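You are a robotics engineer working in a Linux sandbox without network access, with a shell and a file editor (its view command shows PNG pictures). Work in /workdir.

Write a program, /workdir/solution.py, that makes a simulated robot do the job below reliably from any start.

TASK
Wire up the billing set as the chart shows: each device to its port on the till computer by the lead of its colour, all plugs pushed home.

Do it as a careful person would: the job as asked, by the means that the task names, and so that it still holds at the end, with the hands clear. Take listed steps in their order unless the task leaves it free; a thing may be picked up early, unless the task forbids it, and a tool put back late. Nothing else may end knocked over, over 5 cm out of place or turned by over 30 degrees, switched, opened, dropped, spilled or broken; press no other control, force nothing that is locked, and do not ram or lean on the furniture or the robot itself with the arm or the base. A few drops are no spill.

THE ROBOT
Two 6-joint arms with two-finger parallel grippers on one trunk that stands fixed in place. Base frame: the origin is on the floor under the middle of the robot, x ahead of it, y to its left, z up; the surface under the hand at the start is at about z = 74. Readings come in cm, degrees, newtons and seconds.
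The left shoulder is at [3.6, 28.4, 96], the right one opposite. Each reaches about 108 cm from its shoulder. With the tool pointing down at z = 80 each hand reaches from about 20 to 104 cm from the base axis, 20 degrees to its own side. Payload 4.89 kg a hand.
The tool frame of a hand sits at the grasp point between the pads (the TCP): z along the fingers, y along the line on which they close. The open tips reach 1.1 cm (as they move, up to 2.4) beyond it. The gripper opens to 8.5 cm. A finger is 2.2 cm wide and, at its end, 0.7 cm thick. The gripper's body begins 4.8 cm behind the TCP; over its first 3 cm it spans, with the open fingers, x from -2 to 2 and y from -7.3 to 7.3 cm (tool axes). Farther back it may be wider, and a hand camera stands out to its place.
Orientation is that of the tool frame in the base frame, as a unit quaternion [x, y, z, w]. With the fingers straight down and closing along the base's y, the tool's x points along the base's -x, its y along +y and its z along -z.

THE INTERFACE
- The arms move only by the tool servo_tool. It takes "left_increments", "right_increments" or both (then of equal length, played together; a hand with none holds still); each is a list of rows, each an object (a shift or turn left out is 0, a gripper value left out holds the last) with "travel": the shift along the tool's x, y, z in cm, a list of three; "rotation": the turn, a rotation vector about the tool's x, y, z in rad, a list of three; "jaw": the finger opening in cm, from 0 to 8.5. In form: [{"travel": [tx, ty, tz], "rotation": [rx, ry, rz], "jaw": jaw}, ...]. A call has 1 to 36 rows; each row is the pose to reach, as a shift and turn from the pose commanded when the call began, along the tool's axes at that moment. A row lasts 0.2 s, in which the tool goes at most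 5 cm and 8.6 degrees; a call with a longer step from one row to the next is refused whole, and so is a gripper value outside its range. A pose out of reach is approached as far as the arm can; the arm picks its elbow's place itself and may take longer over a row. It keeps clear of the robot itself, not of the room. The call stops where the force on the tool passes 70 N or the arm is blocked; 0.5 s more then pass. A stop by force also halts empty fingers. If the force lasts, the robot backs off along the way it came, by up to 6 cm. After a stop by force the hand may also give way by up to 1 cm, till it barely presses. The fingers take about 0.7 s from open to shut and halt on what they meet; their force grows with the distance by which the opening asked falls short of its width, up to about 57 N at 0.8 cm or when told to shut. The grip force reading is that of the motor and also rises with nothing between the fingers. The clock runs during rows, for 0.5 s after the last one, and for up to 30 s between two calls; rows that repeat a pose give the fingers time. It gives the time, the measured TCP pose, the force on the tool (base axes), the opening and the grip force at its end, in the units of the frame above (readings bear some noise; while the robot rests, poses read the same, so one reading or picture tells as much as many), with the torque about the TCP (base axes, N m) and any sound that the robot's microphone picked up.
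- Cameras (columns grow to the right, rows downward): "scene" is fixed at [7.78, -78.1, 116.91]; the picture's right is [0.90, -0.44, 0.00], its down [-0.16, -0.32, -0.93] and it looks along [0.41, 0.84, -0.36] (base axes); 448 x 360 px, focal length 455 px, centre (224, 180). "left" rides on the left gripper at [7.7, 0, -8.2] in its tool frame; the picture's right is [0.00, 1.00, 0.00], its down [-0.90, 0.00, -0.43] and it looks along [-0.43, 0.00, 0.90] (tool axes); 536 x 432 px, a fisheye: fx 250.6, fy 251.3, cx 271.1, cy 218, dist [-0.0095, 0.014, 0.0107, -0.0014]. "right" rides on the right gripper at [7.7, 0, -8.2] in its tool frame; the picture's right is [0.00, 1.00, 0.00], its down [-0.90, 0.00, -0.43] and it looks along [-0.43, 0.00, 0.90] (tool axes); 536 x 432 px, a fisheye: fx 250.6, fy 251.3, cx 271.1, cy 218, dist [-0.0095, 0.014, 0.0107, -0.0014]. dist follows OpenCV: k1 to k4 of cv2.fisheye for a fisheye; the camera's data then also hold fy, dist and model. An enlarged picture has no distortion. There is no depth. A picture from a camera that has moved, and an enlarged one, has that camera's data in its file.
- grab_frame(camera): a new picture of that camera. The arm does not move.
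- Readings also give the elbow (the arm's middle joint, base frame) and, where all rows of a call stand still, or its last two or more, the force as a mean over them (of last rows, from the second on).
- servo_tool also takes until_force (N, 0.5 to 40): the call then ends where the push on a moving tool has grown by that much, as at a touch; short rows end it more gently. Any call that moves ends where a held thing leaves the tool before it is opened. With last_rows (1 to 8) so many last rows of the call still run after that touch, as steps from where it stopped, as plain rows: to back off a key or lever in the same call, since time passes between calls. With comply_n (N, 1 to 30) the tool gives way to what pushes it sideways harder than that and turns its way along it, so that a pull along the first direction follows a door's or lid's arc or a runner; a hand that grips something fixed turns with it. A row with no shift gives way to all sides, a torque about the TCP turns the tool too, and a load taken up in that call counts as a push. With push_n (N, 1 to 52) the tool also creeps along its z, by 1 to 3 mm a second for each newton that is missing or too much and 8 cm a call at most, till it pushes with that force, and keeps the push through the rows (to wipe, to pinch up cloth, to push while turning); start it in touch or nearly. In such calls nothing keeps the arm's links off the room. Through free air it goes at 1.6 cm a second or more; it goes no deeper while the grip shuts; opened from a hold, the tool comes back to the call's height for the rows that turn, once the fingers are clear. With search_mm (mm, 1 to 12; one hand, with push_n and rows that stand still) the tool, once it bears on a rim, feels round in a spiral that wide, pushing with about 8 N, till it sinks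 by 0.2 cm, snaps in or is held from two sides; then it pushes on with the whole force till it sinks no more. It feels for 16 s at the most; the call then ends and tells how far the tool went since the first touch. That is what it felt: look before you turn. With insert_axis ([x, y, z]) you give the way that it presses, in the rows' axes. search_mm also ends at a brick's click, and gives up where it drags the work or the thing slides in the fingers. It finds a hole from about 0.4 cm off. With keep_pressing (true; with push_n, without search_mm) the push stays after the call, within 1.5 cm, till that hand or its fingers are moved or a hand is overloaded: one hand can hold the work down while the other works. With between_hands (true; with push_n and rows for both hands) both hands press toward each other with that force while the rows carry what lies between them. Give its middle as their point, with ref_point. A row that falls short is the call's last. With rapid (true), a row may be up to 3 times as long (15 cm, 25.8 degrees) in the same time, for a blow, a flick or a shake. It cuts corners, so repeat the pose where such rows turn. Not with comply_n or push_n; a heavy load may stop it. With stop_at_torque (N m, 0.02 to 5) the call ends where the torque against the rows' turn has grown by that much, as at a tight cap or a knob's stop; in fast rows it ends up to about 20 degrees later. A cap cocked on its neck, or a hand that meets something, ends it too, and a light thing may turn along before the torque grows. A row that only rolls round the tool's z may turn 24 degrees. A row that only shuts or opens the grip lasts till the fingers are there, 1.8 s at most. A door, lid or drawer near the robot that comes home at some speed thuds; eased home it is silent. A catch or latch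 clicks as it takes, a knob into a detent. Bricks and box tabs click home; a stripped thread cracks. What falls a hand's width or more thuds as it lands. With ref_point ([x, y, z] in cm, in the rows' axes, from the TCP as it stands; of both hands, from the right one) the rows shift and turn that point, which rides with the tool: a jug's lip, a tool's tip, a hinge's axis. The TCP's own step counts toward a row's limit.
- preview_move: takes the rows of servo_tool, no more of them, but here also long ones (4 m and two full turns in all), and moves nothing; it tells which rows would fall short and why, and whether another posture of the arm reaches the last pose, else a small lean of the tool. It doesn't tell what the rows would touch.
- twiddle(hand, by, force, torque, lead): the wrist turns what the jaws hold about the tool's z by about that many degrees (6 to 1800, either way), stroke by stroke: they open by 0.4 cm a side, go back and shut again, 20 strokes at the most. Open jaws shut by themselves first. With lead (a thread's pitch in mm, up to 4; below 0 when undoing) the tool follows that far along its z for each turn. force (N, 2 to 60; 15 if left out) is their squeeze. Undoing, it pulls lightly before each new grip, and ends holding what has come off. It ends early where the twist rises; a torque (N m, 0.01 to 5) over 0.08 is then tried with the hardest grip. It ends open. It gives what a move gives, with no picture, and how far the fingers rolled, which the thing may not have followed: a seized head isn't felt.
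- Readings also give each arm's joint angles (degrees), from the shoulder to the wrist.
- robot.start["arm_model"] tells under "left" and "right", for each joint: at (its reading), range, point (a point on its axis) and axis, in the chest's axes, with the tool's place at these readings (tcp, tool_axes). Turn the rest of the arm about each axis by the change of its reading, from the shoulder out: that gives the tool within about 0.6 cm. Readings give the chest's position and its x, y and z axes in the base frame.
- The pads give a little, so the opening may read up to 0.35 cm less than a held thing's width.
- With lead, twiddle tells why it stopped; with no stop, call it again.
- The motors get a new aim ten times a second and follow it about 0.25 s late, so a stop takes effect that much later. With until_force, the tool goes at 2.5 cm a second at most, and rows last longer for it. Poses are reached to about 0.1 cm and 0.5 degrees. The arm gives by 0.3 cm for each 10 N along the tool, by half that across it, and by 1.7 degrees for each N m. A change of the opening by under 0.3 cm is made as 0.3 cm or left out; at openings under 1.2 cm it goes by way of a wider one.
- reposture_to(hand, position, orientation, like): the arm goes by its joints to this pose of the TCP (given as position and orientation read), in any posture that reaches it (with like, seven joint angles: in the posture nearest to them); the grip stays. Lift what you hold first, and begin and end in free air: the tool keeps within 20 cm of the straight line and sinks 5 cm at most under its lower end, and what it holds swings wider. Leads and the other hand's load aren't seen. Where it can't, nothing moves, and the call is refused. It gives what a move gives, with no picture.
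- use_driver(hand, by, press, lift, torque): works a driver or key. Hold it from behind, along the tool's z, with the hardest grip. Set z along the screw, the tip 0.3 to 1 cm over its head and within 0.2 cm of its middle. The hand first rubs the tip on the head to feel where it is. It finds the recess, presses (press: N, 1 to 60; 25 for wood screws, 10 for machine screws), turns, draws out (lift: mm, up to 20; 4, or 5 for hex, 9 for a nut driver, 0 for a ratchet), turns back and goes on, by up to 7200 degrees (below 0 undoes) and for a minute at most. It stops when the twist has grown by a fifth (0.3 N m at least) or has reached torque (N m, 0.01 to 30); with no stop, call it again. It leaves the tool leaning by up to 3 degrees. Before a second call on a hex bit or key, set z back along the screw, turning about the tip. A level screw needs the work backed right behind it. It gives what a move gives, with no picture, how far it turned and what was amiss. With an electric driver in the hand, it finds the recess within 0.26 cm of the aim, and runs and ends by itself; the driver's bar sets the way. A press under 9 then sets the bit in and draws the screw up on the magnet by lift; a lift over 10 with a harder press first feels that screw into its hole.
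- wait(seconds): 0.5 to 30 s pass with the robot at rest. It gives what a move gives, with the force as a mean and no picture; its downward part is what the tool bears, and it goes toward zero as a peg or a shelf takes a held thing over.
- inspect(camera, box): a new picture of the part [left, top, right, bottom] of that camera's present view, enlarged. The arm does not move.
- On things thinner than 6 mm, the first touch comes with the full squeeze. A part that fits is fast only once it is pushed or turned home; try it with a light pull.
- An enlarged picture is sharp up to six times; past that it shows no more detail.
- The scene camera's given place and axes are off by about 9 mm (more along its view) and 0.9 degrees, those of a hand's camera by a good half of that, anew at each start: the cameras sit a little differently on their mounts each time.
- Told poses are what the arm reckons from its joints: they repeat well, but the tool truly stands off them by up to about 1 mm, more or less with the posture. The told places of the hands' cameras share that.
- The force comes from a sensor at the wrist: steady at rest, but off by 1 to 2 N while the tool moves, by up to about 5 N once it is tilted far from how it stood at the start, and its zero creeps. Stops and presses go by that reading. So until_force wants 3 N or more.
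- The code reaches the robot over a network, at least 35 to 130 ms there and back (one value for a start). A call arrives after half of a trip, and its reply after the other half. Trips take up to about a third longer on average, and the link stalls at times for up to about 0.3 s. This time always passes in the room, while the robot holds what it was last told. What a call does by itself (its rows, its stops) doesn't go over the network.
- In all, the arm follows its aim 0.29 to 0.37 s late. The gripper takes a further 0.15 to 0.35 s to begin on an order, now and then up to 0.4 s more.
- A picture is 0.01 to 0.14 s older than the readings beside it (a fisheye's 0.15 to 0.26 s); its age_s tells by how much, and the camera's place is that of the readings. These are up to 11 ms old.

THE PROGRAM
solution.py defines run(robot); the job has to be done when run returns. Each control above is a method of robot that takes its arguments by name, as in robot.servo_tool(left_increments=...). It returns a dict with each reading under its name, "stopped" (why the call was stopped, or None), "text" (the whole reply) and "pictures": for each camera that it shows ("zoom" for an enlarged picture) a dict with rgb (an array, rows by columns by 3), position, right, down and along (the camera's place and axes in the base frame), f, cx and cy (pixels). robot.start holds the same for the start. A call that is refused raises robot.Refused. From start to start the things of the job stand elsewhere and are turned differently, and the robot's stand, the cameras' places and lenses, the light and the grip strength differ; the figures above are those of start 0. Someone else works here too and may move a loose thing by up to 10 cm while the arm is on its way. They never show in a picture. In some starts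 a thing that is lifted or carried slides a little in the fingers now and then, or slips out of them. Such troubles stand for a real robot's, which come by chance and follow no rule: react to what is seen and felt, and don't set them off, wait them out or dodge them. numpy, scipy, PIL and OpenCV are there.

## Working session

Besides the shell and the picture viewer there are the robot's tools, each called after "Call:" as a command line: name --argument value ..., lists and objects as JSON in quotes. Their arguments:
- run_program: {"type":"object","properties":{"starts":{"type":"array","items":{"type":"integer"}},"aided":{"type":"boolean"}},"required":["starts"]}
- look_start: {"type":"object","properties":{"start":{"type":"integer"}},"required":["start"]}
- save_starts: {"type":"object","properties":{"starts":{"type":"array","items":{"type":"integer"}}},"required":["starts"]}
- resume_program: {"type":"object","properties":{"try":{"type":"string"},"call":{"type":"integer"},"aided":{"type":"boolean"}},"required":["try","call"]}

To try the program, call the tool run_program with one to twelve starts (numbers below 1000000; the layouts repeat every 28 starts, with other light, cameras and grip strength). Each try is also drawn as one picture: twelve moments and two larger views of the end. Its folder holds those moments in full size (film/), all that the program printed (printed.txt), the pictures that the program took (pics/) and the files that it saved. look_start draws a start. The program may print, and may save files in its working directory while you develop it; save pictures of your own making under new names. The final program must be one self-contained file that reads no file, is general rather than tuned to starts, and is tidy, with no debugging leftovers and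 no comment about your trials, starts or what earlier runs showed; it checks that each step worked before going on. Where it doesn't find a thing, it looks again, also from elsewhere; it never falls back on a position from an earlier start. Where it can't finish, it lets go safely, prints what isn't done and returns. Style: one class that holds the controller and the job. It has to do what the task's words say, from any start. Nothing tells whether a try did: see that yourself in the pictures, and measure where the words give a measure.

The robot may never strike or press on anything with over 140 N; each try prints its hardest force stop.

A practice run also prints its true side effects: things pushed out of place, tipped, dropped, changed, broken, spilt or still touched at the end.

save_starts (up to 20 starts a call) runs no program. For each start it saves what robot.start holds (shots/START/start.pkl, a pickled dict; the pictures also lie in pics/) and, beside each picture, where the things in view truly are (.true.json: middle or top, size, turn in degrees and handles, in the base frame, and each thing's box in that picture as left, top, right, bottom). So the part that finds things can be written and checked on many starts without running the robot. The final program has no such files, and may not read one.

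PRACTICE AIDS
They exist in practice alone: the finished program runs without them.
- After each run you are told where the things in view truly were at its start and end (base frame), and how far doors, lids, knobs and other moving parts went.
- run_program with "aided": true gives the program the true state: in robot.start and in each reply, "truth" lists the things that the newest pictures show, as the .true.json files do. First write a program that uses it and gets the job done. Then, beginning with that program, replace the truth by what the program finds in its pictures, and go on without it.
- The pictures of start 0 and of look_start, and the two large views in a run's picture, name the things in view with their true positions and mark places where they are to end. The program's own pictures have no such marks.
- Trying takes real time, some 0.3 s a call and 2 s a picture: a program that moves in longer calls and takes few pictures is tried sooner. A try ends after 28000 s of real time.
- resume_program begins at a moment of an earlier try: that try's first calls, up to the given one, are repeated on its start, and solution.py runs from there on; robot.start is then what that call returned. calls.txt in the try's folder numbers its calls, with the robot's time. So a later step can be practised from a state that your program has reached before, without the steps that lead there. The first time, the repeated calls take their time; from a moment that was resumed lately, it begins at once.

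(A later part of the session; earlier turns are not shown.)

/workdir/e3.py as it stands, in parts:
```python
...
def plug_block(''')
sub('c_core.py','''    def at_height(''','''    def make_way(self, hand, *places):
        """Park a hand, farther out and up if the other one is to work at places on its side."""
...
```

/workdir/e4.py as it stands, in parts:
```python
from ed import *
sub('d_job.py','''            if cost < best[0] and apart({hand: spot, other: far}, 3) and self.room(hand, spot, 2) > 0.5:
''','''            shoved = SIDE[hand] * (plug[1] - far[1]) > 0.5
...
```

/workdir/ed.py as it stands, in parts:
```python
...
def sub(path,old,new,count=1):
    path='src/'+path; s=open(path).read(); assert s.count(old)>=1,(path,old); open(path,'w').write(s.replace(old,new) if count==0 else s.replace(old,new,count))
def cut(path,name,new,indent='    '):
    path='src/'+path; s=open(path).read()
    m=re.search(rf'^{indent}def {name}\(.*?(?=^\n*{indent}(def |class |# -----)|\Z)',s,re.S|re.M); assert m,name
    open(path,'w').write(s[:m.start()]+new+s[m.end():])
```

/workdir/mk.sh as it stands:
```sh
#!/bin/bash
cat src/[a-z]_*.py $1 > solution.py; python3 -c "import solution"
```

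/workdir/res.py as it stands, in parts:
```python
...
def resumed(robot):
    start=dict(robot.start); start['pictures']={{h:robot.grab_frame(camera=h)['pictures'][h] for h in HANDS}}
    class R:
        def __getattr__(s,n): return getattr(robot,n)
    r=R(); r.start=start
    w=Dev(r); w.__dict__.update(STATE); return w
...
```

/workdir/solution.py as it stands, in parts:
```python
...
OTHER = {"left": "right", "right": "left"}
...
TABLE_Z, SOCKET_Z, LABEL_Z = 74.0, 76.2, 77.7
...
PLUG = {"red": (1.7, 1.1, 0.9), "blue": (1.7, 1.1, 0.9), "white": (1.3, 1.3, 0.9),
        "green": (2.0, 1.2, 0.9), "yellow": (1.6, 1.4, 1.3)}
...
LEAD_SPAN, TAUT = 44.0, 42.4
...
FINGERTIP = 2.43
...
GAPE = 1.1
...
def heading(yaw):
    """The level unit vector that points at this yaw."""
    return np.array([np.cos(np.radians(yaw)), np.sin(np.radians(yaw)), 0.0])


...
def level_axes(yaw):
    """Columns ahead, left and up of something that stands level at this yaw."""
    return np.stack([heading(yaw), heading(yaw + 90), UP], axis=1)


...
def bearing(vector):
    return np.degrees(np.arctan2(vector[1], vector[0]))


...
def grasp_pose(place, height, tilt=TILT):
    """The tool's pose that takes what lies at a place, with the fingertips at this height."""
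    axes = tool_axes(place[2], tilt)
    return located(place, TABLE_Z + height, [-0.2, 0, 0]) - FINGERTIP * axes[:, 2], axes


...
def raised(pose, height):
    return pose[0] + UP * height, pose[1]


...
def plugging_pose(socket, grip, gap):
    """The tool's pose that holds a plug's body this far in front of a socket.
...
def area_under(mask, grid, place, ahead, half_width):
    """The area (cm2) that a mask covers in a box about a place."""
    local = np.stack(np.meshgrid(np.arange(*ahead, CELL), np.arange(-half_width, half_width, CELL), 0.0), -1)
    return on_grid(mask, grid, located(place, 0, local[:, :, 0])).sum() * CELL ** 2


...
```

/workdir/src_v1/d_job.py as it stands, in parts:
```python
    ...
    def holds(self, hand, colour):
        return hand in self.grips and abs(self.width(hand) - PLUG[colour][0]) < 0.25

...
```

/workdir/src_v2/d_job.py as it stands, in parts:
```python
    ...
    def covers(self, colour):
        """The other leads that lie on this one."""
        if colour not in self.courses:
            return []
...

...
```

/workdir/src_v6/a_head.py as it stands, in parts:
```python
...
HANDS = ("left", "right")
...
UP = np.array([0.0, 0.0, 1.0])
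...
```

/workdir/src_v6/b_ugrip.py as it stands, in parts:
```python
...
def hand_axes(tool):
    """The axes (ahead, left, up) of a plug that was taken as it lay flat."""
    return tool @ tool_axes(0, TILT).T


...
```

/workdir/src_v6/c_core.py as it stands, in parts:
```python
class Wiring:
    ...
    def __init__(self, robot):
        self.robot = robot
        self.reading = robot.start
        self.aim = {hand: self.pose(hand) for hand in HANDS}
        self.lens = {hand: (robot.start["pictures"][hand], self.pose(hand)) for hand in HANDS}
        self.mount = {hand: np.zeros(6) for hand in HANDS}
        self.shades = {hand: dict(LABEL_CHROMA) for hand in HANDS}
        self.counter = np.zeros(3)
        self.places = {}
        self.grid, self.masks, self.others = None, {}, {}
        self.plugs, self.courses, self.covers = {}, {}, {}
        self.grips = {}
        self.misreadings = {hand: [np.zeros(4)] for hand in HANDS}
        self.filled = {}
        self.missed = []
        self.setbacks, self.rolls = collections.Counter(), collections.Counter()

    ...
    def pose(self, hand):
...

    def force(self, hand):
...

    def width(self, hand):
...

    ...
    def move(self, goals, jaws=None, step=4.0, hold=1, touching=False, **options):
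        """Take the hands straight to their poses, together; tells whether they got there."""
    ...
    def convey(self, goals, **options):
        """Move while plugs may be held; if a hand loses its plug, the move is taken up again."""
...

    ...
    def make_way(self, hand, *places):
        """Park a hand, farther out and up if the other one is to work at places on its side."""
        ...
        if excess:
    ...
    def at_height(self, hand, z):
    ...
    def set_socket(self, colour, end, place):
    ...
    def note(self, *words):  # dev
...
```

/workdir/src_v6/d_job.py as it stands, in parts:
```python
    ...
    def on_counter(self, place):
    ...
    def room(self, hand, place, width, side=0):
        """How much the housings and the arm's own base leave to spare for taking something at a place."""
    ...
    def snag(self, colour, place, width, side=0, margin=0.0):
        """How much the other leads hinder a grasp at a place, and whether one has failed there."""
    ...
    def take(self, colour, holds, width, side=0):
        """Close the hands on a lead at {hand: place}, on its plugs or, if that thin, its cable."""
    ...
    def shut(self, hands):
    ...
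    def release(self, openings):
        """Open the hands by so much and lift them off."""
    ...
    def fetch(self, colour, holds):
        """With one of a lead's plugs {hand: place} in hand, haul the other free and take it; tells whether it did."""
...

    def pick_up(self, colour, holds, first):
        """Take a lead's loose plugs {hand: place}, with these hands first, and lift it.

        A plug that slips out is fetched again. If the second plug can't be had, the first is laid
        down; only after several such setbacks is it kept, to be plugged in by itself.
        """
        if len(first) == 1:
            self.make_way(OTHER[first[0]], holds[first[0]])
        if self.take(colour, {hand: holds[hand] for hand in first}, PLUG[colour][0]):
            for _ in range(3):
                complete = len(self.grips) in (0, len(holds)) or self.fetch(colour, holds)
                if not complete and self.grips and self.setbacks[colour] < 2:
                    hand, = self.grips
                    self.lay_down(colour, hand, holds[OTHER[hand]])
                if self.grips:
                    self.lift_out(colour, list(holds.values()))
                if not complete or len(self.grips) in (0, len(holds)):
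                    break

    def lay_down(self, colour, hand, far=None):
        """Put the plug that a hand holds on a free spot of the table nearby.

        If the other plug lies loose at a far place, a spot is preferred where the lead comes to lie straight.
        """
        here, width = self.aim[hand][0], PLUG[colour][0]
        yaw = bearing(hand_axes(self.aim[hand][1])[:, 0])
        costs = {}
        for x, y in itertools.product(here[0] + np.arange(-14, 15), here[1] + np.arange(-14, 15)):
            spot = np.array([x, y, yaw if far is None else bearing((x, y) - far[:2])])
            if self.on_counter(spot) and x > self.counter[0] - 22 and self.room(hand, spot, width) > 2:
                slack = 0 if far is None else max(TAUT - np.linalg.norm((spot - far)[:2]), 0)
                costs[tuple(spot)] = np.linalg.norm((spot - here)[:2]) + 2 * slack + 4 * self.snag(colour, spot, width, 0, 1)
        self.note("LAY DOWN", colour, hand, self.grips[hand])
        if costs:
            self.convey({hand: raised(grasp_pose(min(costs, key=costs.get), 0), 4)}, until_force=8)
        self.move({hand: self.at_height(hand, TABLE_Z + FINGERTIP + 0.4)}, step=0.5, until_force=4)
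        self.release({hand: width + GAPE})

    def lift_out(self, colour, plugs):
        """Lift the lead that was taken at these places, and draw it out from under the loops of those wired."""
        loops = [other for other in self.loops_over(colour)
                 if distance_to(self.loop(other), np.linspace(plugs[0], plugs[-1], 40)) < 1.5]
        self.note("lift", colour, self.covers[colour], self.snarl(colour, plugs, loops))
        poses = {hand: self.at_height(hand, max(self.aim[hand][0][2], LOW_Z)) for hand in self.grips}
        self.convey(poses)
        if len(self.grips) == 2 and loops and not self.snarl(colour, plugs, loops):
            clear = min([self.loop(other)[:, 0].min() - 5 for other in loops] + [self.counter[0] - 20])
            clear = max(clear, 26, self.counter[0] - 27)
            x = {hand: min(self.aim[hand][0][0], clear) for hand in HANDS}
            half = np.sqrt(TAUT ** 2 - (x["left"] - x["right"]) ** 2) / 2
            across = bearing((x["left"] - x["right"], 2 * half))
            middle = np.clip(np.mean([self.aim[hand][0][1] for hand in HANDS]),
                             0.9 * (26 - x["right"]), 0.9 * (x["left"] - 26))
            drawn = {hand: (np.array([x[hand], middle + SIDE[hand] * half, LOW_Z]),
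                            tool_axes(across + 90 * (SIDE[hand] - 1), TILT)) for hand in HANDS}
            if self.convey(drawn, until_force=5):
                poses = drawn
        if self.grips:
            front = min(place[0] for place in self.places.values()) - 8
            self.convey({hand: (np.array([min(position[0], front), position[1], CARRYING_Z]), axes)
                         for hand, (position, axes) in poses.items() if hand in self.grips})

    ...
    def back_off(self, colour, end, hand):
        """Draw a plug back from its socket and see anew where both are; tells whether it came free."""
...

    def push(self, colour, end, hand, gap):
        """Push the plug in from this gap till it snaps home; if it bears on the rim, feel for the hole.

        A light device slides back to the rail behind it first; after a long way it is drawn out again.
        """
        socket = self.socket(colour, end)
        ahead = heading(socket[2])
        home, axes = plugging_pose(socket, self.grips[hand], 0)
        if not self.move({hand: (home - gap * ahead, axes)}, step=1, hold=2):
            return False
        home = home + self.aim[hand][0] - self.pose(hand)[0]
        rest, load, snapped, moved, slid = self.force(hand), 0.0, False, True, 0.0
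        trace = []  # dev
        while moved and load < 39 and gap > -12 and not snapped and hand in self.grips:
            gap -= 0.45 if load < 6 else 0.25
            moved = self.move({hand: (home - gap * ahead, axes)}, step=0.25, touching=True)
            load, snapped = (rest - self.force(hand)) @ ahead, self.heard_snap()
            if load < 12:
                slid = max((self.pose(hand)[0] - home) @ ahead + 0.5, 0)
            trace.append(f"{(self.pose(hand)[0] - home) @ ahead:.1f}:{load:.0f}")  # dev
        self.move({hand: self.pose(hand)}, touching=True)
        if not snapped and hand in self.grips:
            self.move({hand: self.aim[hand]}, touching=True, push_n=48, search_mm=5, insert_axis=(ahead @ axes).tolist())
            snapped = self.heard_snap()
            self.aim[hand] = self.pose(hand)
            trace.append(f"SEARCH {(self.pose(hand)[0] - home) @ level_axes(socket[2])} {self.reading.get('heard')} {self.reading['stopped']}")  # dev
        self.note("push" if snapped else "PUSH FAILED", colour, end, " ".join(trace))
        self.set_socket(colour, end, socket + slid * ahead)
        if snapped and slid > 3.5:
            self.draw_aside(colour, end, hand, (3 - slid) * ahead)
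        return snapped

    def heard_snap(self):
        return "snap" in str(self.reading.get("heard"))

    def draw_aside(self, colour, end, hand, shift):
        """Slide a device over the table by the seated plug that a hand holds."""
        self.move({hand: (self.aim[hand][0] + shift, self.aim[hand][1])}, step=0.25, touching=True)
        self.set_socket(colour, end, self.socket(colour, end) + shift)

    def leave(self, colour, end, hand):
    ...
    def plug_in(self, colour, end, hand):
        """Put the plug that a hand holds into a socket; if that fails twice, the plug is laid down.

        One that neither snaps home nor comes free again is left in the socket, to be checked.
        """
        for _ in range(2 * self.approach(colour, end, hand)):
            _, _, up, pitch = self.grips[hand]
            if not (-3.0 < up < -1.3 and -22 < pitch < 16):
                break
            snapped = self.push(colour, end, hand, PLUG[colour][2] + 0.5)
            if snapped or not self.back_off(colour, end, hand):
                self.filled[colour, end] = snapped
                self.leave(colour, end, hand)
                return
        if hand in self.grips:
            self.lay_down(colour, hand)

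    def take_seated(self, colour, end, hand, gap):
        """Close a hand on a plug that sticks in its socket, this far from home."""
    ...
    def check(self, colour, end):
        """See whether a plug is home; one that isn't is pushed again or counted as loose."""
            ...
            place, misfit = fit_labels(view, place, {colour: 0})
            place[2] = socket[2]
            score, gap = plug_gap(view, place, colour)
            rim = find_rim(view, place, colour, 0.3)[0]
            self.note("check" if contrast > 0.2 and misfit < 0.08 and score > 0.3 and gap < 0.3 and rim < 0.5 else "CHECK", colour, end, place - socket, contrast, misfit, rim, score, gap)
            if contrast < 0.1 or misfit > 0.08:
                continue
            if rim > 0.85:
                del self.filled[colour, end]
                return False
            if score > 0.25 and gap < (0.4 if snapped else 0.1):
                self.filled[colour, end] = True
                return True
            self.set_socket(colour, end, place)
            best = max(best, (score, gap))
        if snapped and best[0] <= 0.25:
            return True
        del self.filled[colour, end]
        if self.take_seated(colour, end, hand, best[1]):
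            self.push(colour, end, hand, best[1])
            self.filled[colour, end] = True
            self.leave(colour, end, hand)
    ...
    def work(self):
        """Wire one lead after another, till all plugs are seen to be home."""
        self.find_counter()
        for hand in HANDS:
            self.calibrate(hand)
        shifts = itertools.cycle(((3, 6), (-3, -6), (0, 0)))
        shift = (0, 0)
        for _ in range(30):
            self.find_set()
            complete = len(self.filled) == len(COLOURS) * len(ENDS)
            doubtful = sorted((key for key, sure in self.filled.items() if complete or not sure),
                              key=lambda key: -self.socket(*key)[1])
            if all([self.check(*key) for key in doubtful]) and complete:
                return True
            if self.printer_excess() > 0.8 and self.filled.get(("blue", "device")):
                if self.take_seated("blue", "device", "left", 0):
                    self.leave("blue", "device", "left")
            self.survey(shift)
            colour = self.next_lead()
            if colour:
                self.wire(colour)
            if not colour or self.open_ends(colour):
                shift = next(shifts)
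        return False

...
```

```bash
cd /workdir && grep "\] push" runs/027_start101/log.txt | cut -c1-150; python3 - <<'E'
import re,glob,collections
import numpy as np
D=collections.defaultdict(list)
for r in sorted(glob.glob('runs/02[347]_*')):
    row=[]
    for l in open(r+'/log.txt'):
        m=re.match(r'.*\] push (\w+) (\w+) (.*)',l)
        if m and 'SEARCH' not in l:
            f=max(float(x.split(':')[1]) for x in m[3].split()); D[m[1],m[2]].append(f); row.append(f"{m[1][0]}{m[2][0]}{f:.0f}")
    if r[5:8]=='027': print(r[9:],*sorted(row))
for k,v in sorted(D.items()): print(k,len(v),np.percentile(v,[0,25,50,75,100]))
E
```

```text
[77 102s] push white device -1.0:-1 -0.7:4 -0.2:4 0.3:3 0.8:3 1.2:3 1.6:3 2.1:3 2.5:3 3.0:4 3.2:9
[93 126s] push white till -0.9:-0 -0.6:5 -0.4:10 -0.1:10 0.1:10
[131 172s] push blue device -1.0:-0 -0.7:5 -0.5:12 -0.2:11 0.1:11 0.5:15 0.6:12 0.6:19 1.1:12
[148 198s] push blue till -0.9:0 -0.8:7 -0.6:10 -0.5:12 -0.3:15 0.1:11
[240 360s] push red device -1.0:0 -0.6:3 -0.4:10 -0.1:10 0.1:10
[257 385s] push red till -0.9:1 -0.8:7 -0.6:12 -0.6:16 -0.4:18 -0.4:23 0.0:22
[372 573s] push green device -0.9:2 -0.7:6 -0.6:9 -0.4:13 -0.3:18 -0.3:28 0.1:22
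[533 833s] push yellow device -1.3:-0 -1.1:5 -0.7:7 -0.6:12 -0.5:16 -0.0:12
start101 bd19 bt15 gd28 rd10 rt23 wd9 wt10 yd16
start102 bd14 bt11 gd15 gt20 rd17 rt14 wd19 wt8 yd16 yt19
start103 bd11 bt12 gd24 gt25 rd14 rt11 wd16 wt10 yd13 yt13
start107 bd13 bt18 gd15 gt36 rd15 rt19 wd20 wt18 yd16 yt17
start86 bd12 bt30 gd19 gt20 rd12 rt16 wd16 wt20 yd16 yt11
start88 bd12 bt11 gd22 gt15 rd15 rt23 wd15 wt10 yd12 yt11
start90 bd17 bt20 gd11 gt13 rd12 rt27 wd16 wt21 yd18 yt16
start92 bd17 gd30 gt15 rd14 rt12 wd16 wt14 yd16 yt24
start95 bd17 bt16 gd19 gt25 rd12 rt18 wd21 wt8 yd18 yt10
start97 bd14 bt20 gd16 gt19 rd13 rt20 wd18 wt12 yd11 yt14
start98 bd17 bt10 gd13 gt19 rd10 rt22 wd14 wt16 yd11 yt25
start99 bd13 bt27 gd13 gt20 rd15 rt15 wd18 wt15 yd24 yt21
('blue', 'device') 34 [ 9.   13.   15.   17.75 22.  ]
('blue', 'till') 33 [10. 12. 16. 20. 30.]
('green', 'device') 34 [11.   15.   19.   22.75 30.  ]
('green', 'till') 32 [12.   16.75 19.5  25.   36.  ]
('red', 'device') 33 [10. 12. 14. 16. 26.]
('red', 'till') 33 [ 9. 12. 15. 20. 27.]
('white', 'device') 36 [ 8. 13. 15. 18. 21.]
('white', 'till') 36 [ 8.  12.  14.5 17.  21. ]
('yellow', 'device') 35 [ 9.  12.  15.  17.5 33. ]
('yellow', 'till') 34 [ 9.   12.   15.   19.75 26.  ]
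```

```bash
cd /workdir && cat > b2.py <<'E'
def run(robot):
    w = resumed(robot)
    hand = max(HANDS, key=lambda h: w.pose(h)[0][0] - 10 * (w.pose(h)[0][2] > 82))
    p0, axes = w.pose(hand); ahead = hand_axes(axes)[:, 0] * (1, 1, 0); ahead /= np.linalg.norm(ahead)
    left = np.cross(UP, ahead)
    def show(t):
        T = robot.grab_frame(camera=hand).get('truth', [])
        T = [(x['name'][:2], x['centre'], x.get('tilt'), x.get('yaw')) for x in T if ('plug' in x['name'] and x['centre'][0] > 52 and abs(x['centre'][1] - p0[1]) < 5)]
        print(t, (w.pose(hand)[0] - p0) @ np.c_[ahead, left, UP], w.force(hand), w.reading.get('heard'), (w.reading['stopped'] or '')[20:70], w.reading[hand + '_wrist_torque'], w.width(hand), T)
    w.move({hand: w.aim[hand]}, touching=True)
    show('start')
    w.move({hand: w.aim[hand]}, {hand: w.width(hand) + 0.5}, touching=True, hold=3)
    show('open')
    w.shut([hand])
    show('shut')
    for k in range(7):
        w.move({hand: (w.aim[hand][0] + 0.25 * ahead, axes)}, touching=True)
        show('push')
        if w.heard_snap() or w.force(hand) @ ahead < -39: break
    w.aim[hand] = w.pose(hand)
    w.move({hand: w.aim[hand]}, touching=True)
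    w.release({hand: 3})
E
python3 res.py 027_start101 456 b2.py
```

```text
(no output)
```

Call:
resume_program --try "027_start101" --call 456 --aided true

```text
start 101: the program ran to its end; ended at 744 s after 20 calls; force stops 0; side effects: none; picture: runs/031_start101/film.png
truly, at the start (base frame, cm): blue lead middle [52.6, 11.7, 74.3]; blue plug middle [52.5, 33.8, 74.5], turned 0.0 degrees; blue plug middle [52.7, -10.4, 74.5], turned -180.0 degrees; red lead middle [32.3, 7.8, 74.3]; red plug middle [34.4, 29.8, 74.6], turned -10.0 degrees; red plug middle [31.6, -14.3, 74.5], turned 177.0 degrees; green lead middle [46.6, 2.7, 74.3]; green plug middle [49.1, 24.6, 74.6], turned -7.0 degrees; green plug middle [44.2, -19.2, 74.6], turned 176.0 degrees; yellow lead middle [33.4, 15.9, 74.3]; yellow plug middle [32.6, 38.2, 74.7], turned 1.0 degrees; yellow plug middle [33.9, -6.4, 74.7], turned -179.0 degrees; white lead middle [43.9, 11.2, 74.4]; white plug middle [41.5, 33.2, 74.6], turned 6.0 degrees; white plug middle [46.3, -10.7, 74.7], turned -175.0 degrees; slotted upright middle [58.5, 50.8, 86.2], turned -90.0 degrees
truly, at the end (base frame, cm): blue lead middle [48.9, 22.1, 75.0]; blue plug middle [54.7, 38.3, 76.2], turned -90.0 degrees; blue plug middle [54.9, 14.1, 76.2], turned -89.0 degrees; red lead middle [45.3, 23.8, 75.0]; red plug middle [58.1, 25.8, 76.2], turned -92.0 degrees; red plug middle [54.9, 18.1, 76.2], turned -90.0 degrees; green lead middle [45.4, 0.6, 75.2]; green plug middle [55.0, 6.1, 76.3], turned -90.0 degrees; green plug middle [58.1, -4.9, 76.2], turned -89.0 degrees; yellow lead middle [33.6, 15.9, 74.3]; yellow plug middle [32.6, 38.2, 74.7], turned 6.0 degrees; yellow plug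 middle [33.9, -6.4, 74.7], turned -179.0 degrees; white lead middle [47.2, -4.4, 74.9]; white plug middle [55.0, 10.1, 76.2], turned -90.0 degrees; white plug middle [54.7, -21.3, 76.2], turned -92.0 degrees; till computer middle [62.6, 10.2, 76.7], turned -90.0 degrees
start [0. 0. 0.] [-3.2  0.2  3.4] None  [0.06, 0.0, -0.02] 1.98 [('gr', [54.9, 6.2, 76.4], 84, -90.0), ('wh', [55.1, 10.3, 76.2], 90, -91.0)]
open [-0.    0.01  0.  ] [0.2 0.  1.3] None  [0.01, 0.01, 0.0] 2.5 [('gr', [54.9, 6.2, 76.3], 87, -90.0), ('wh', [55.1, 10.3, 76.2], 90, -91.0)]
shut [-0.    0.01  0.01] [0.1 0.2 0.9] None  [0.0, 0.01, 0.0] 1.98 [('gr', [54.9, 6.2, 76.3], 87, -90.0), ('wh', [55.1, 10.3, 76.2], 90, -91.0)]
push [0.01 0.01 0.01] [-8.4 -0.5  5.4] None  [0.0, 0.13, -0.01] 1.98 [('gr', [54.9, 6.2, 76.3], 86, -90.0), ('wh', [55.1, 10.3, 76.2], 90, -91.0)]
push [0.03 0.   0.02] [-14.3   0.8   6.8] None  [0.02, 0.19, 0.02] 1.98 [('gr', [54.9, 6.2, 76.3], 86, -90.0), ('wh', [55.1, 10.3, 76.2], 90, -91.0)]
push [0.05 0.   0.03] [-23.    3.6   8.3] None  [0.02, 0.36, 0.06] 1.98 [('gr', [54.9, 6.2, 76.3], 86, -90.0), ('wh', [55.1, 10.3, 76.2], 90, -91.0)]
push [ 0.17 -0.01  0.02] [-27.3   2.4   8.9] snap  [-0.05, 0.31, 0.03] 1.98 [('gr', [55.0, 6.2, 76.4], 85, -90.0), ('wh', [55.1, 10.3, 76.2], 90, -91.0)]
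```

```bash
cd /workdir && cat > /tmp/p1.py <<'E'
exec(open('ed.py').read())
sub('c_core.py',"self.setbacks, self.rolls = collections.Counter(), collections.Counter()","self.setbacks, self.rolls, self.retakes, self.repushes = (collections.Counter() for _ in range(4))")
cut('d_job.py','pick_up','''    def pick_up(self, colour, holds, first):
        """Take a lead's loose plugs {hand: place}, with these hands first, and lift it.

        A plug that slips out is fetched again, and so is one that sat askew and was laid down for it.
        If the second plug can't be had, the first is laid down; only after several such setbacks
        is it kept, to be plugged in by itself.
        """
        if len(first) == 1:
            self.make_way(OTHER[first[0]], holds[first[0]])
        if not self.take(colour, {hand: holds[hand] for hand in first}, PLUG[colour][0]):
            return
        for rounds_left in (3, 2, 1, 0):
            complete = len(self.grips) in (0, len(holds)) or self.fetch(colour, holds)
            if not complete and self.grips and self.setbacks[colour] < 2:
                hand, = self.grips
                self.lay_down(colour, hand, holds[OTHER[hand]])
            if self.grips:
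                self.lift_out(colour, list(holds.values()))
            hand = next(filter(self.askew, self.grips), None)
            if hand and len(self.grips) == len(holds) and rounds_left and self.retakes[colour] < 2:
                self.retakes[colour] += 1
                self.note("RETAKE", colour, hand)
                holds[hand] = self.lay_down(colour, hand, self.aim[OTHER[hand]][0] if len(holds) == 2 else None)
            if not complete or len(self.grips) in (0, len(holds)):
                break

    def askew(self, hand):
        """Whether the plug in a hand didn't lie flat on the table when it was taken."""
        _, _, rise, pitch = self.misreadings[hand][-1]
        return abs(rise) > 0.35 or abs(pitch) > 5
''',indent='    ')
cut('d_job.py','lay_down','''    def lay_down(self, colour, hand, far=None):
        """Put the plug that a hand holds on a free spot of the table nearby, and give that spot.

        If the far place of the other plug is given, a spot is preferred where the lead comes to lie straight.
        """
        here, width = self.aim[hand][0], PLUG[colour][0]
        yaw = bearing(hand_axes(self.aim[hand][1])[:, 0])
        costs = {(*here[:2], yaw): np.inf}
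        for x, y in itertools.product(here[0] + np.arange(-14, 15), here[1] + np.arange(-14, 15)):
            spot = np.array([x, y, yaw if far is None else bearing((x, y) - far[:2])])
            slack = 0 if far is None else TAUT - 1 - np.linalg.norm((spot - far)[:2])
            if slack >= 0 and self.on_counter(spot) and x > self.counter[0] - 22 and self.room(hand, spot, width) > 2:
                costs[tuple(spot)] = (np.linalg.norm((spot - here)[:2]) + 2 * slack + 4 * self.snag(colour, spot, width, 0, 1)
                                      + 15 * area_under(self.others[colour], self.grid, spot, (-6, 3), 1.5))
        spot = np.array(min(costs, key=costs.get))
        self.note("LAY DOWN", colour, hand, self.grips[hand], spot, min(costs.values()))
        self.convey({hand: raised(grasp_pose(spot, 0), 4)}, until_force=8)
        self.move({hand: self.at_height(hand, TABLE_Z + FINGERTIP + 0.4)}, step=0.5, until_force=4)
        self.release({hand: width + GAPE})
        return spot
''',indent='    ')
sub('d_job.py','''            if self.convey(drawn, until_force=5):
                poses = drawn
''','''            if self.convey(drawn, until_force=5):
                poses, self.covers[colour] = drawn, ()
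''')
cut('d_job.py','push','''    def push(self, colour, end, hand, gap):
        """Push the plug in from this gap, and note it as filling the socket if it snaps home or sticks there.

        If it bears on the rim, the hole is felt for. If it jams, it is let go to right itself and pushed again.
        A light device slides back to the rail behind it first; after a long way it is drawn out again.
        """
        socket = self.socket(colour, end)
        ahead = heading(socket[2])
        home, axes = plugging_pose(socket, self.grips[hand], 0)
        if not self.move({hand: (home - gap * ahead, axes)}, step=1, hold=2):
            return
        rest = self.force(hand)
        self.trace = []  # dev
        snapped, way = self.press(hand, ahead, rest)
        stuck, slid = False, max(way - gap + 0.5, 0)
        if not snapped and hand in self.grips:
            self.move({hand: self.aim[hand]}, touching=True, push_n=48, search_mm=5, insert_axis=(ahead @ axes).tolist())
            snapped, self.aim[hand] = self.heard_snap(), self.pose(hand)
            self.trace.append(f"SEARCH {(self.pose(hand)[0] - home) @ level_axes(socket[2])} {self.reading.get('heard')} {(self.reading['stopped'] or '')[28:50]}")  # dev
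        if not snapped and hand in self.grips:
            self.move({hand: (self.aim[hand][0] - 0.6 * ahead, self.aim[hand][1])}, step=0.25, hold=2, touching=True)
            stuck = (self.force(hand) - rest) @ ahead > 3
            self.trace.append(f"PULL {(self.force(hand) - rest) @ ahead:.1f}")  # dev
        if stuck:
            self.move({hand: self.pose(hand)}, {hand: PLUG[colour][0] + 0.5}, hold=3, touching=True)
            self.shut([hand])
            snapped = self.press(hand, ahead, rest)[0]
        self.note("push" if snapped else "PUSH FAILED", colour, end, " ".join(self.trace))
        self.set_socket(colour, end, socket + slid * ahead)
        if snapped or stuck:
            self.filled[colour, end] = snapped
        if snapped and slid > 3.5:
            self.draw_aside(colour, end, hand, (3 - slid) * ahead)

    def press(self, hand, ahead, rest):
        """Go ahead in short steps, till a plug snaps or the force has grown from its rest to the most it may.

        Gives whether it snapped, and how far the hand went before it met firm resistance.
        """
        start, (position, axes) = self.pose(hand)[0], self.aim[hand]
        load, snapped, moved, way = 0.0, False, True, 0.0
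        while moved and load < 39 and (position - start) @ ahead < 13 and not snapped and hand in self.grips:
            position = position + (0.45 if load < 6 else 0.25) * ahead
            moved = self.move({hand: (position, axes)}, step=0.25, touching=True)
            load, snapped = (rest - self.force(hand)) @ ahead, self.heard_snap()
            if load < 12:
                way = (self.pose(hand)[0] - start) @ ahead
            self.trace.append(f"{(self.pose(hand)[0] - start) @ ahead:.1f}:{load:.0f}")  # dev
        self.move({hand: self.pose(hand)}, touching=True)
        return snapped, way
''',indent='    ')
sub('d_job.py','''            snapped = self.push(colour, end, hand, PLUG[colour][2] + 0.5)
            if snapped or not self.back_off(colour, end, hand):
                self.filled[colour, end] = snapped
''','''            self.push(colour, end, hand, PLUG[colour][2] + 0.5)
            if (colour, end) in self.filled or not self.back_off(colour, end, hand):
                self.filled.setdefault((colour, end), False)
''')
sub('d_job.py','''        del self.filled[colour, end]
        if self.take_seated(colour, end, hand, best[1]):
            self.push(colour, end, hand, best[1])
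            self.filled[colour, end] = True
''','''        del self.filled[colour, end]
        self.repushes[colour, end] += 1
        if self.take_seated(colour, end, hand, best[1]):
            self.push(colour, end, hand, best[1])
            self.filled.setdefault((colour, end), False)
''')
sub('d_job.py','''            doubtful = sorted((key for key, sure in self.filled.items() if complete or not sure),
                              key=lambda key: -self.socket(*key)[1])
            if all([self.check(*key) for key in doubtful]) and complete:
                return True
''','''            doubtful = [key for key, sure in self.filled.items() if (complete or not sure) and self.repushes[key] < 3]
            if not all(self.check(*key) for key in sorted(doubtful, key=lambda key: -self.socket(*key)[1])):
                continue
            if complete:
                return True
''')
E
python3 /tmp/p1.py && ./mk.sh && python3 -c "import ast;ast.parse(open('solution.py').read())" && grep -n "def back_off" -A12 src/d_job.py | head -5
```

```text
560:    def back_off(self, colour, end, hand):
561-        """Draw a plug back from its socket and see anew where both are; tells whether it came free."""
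562-        position, axes = self.aim[hand]
563-        self.move({hand: (position - 1.5 * heading(self.socket(colour, end)[2]), axes)}, step=0.5)
564-        near, found = self.sight(colour, end, hand, 1.3, 1.2)
```

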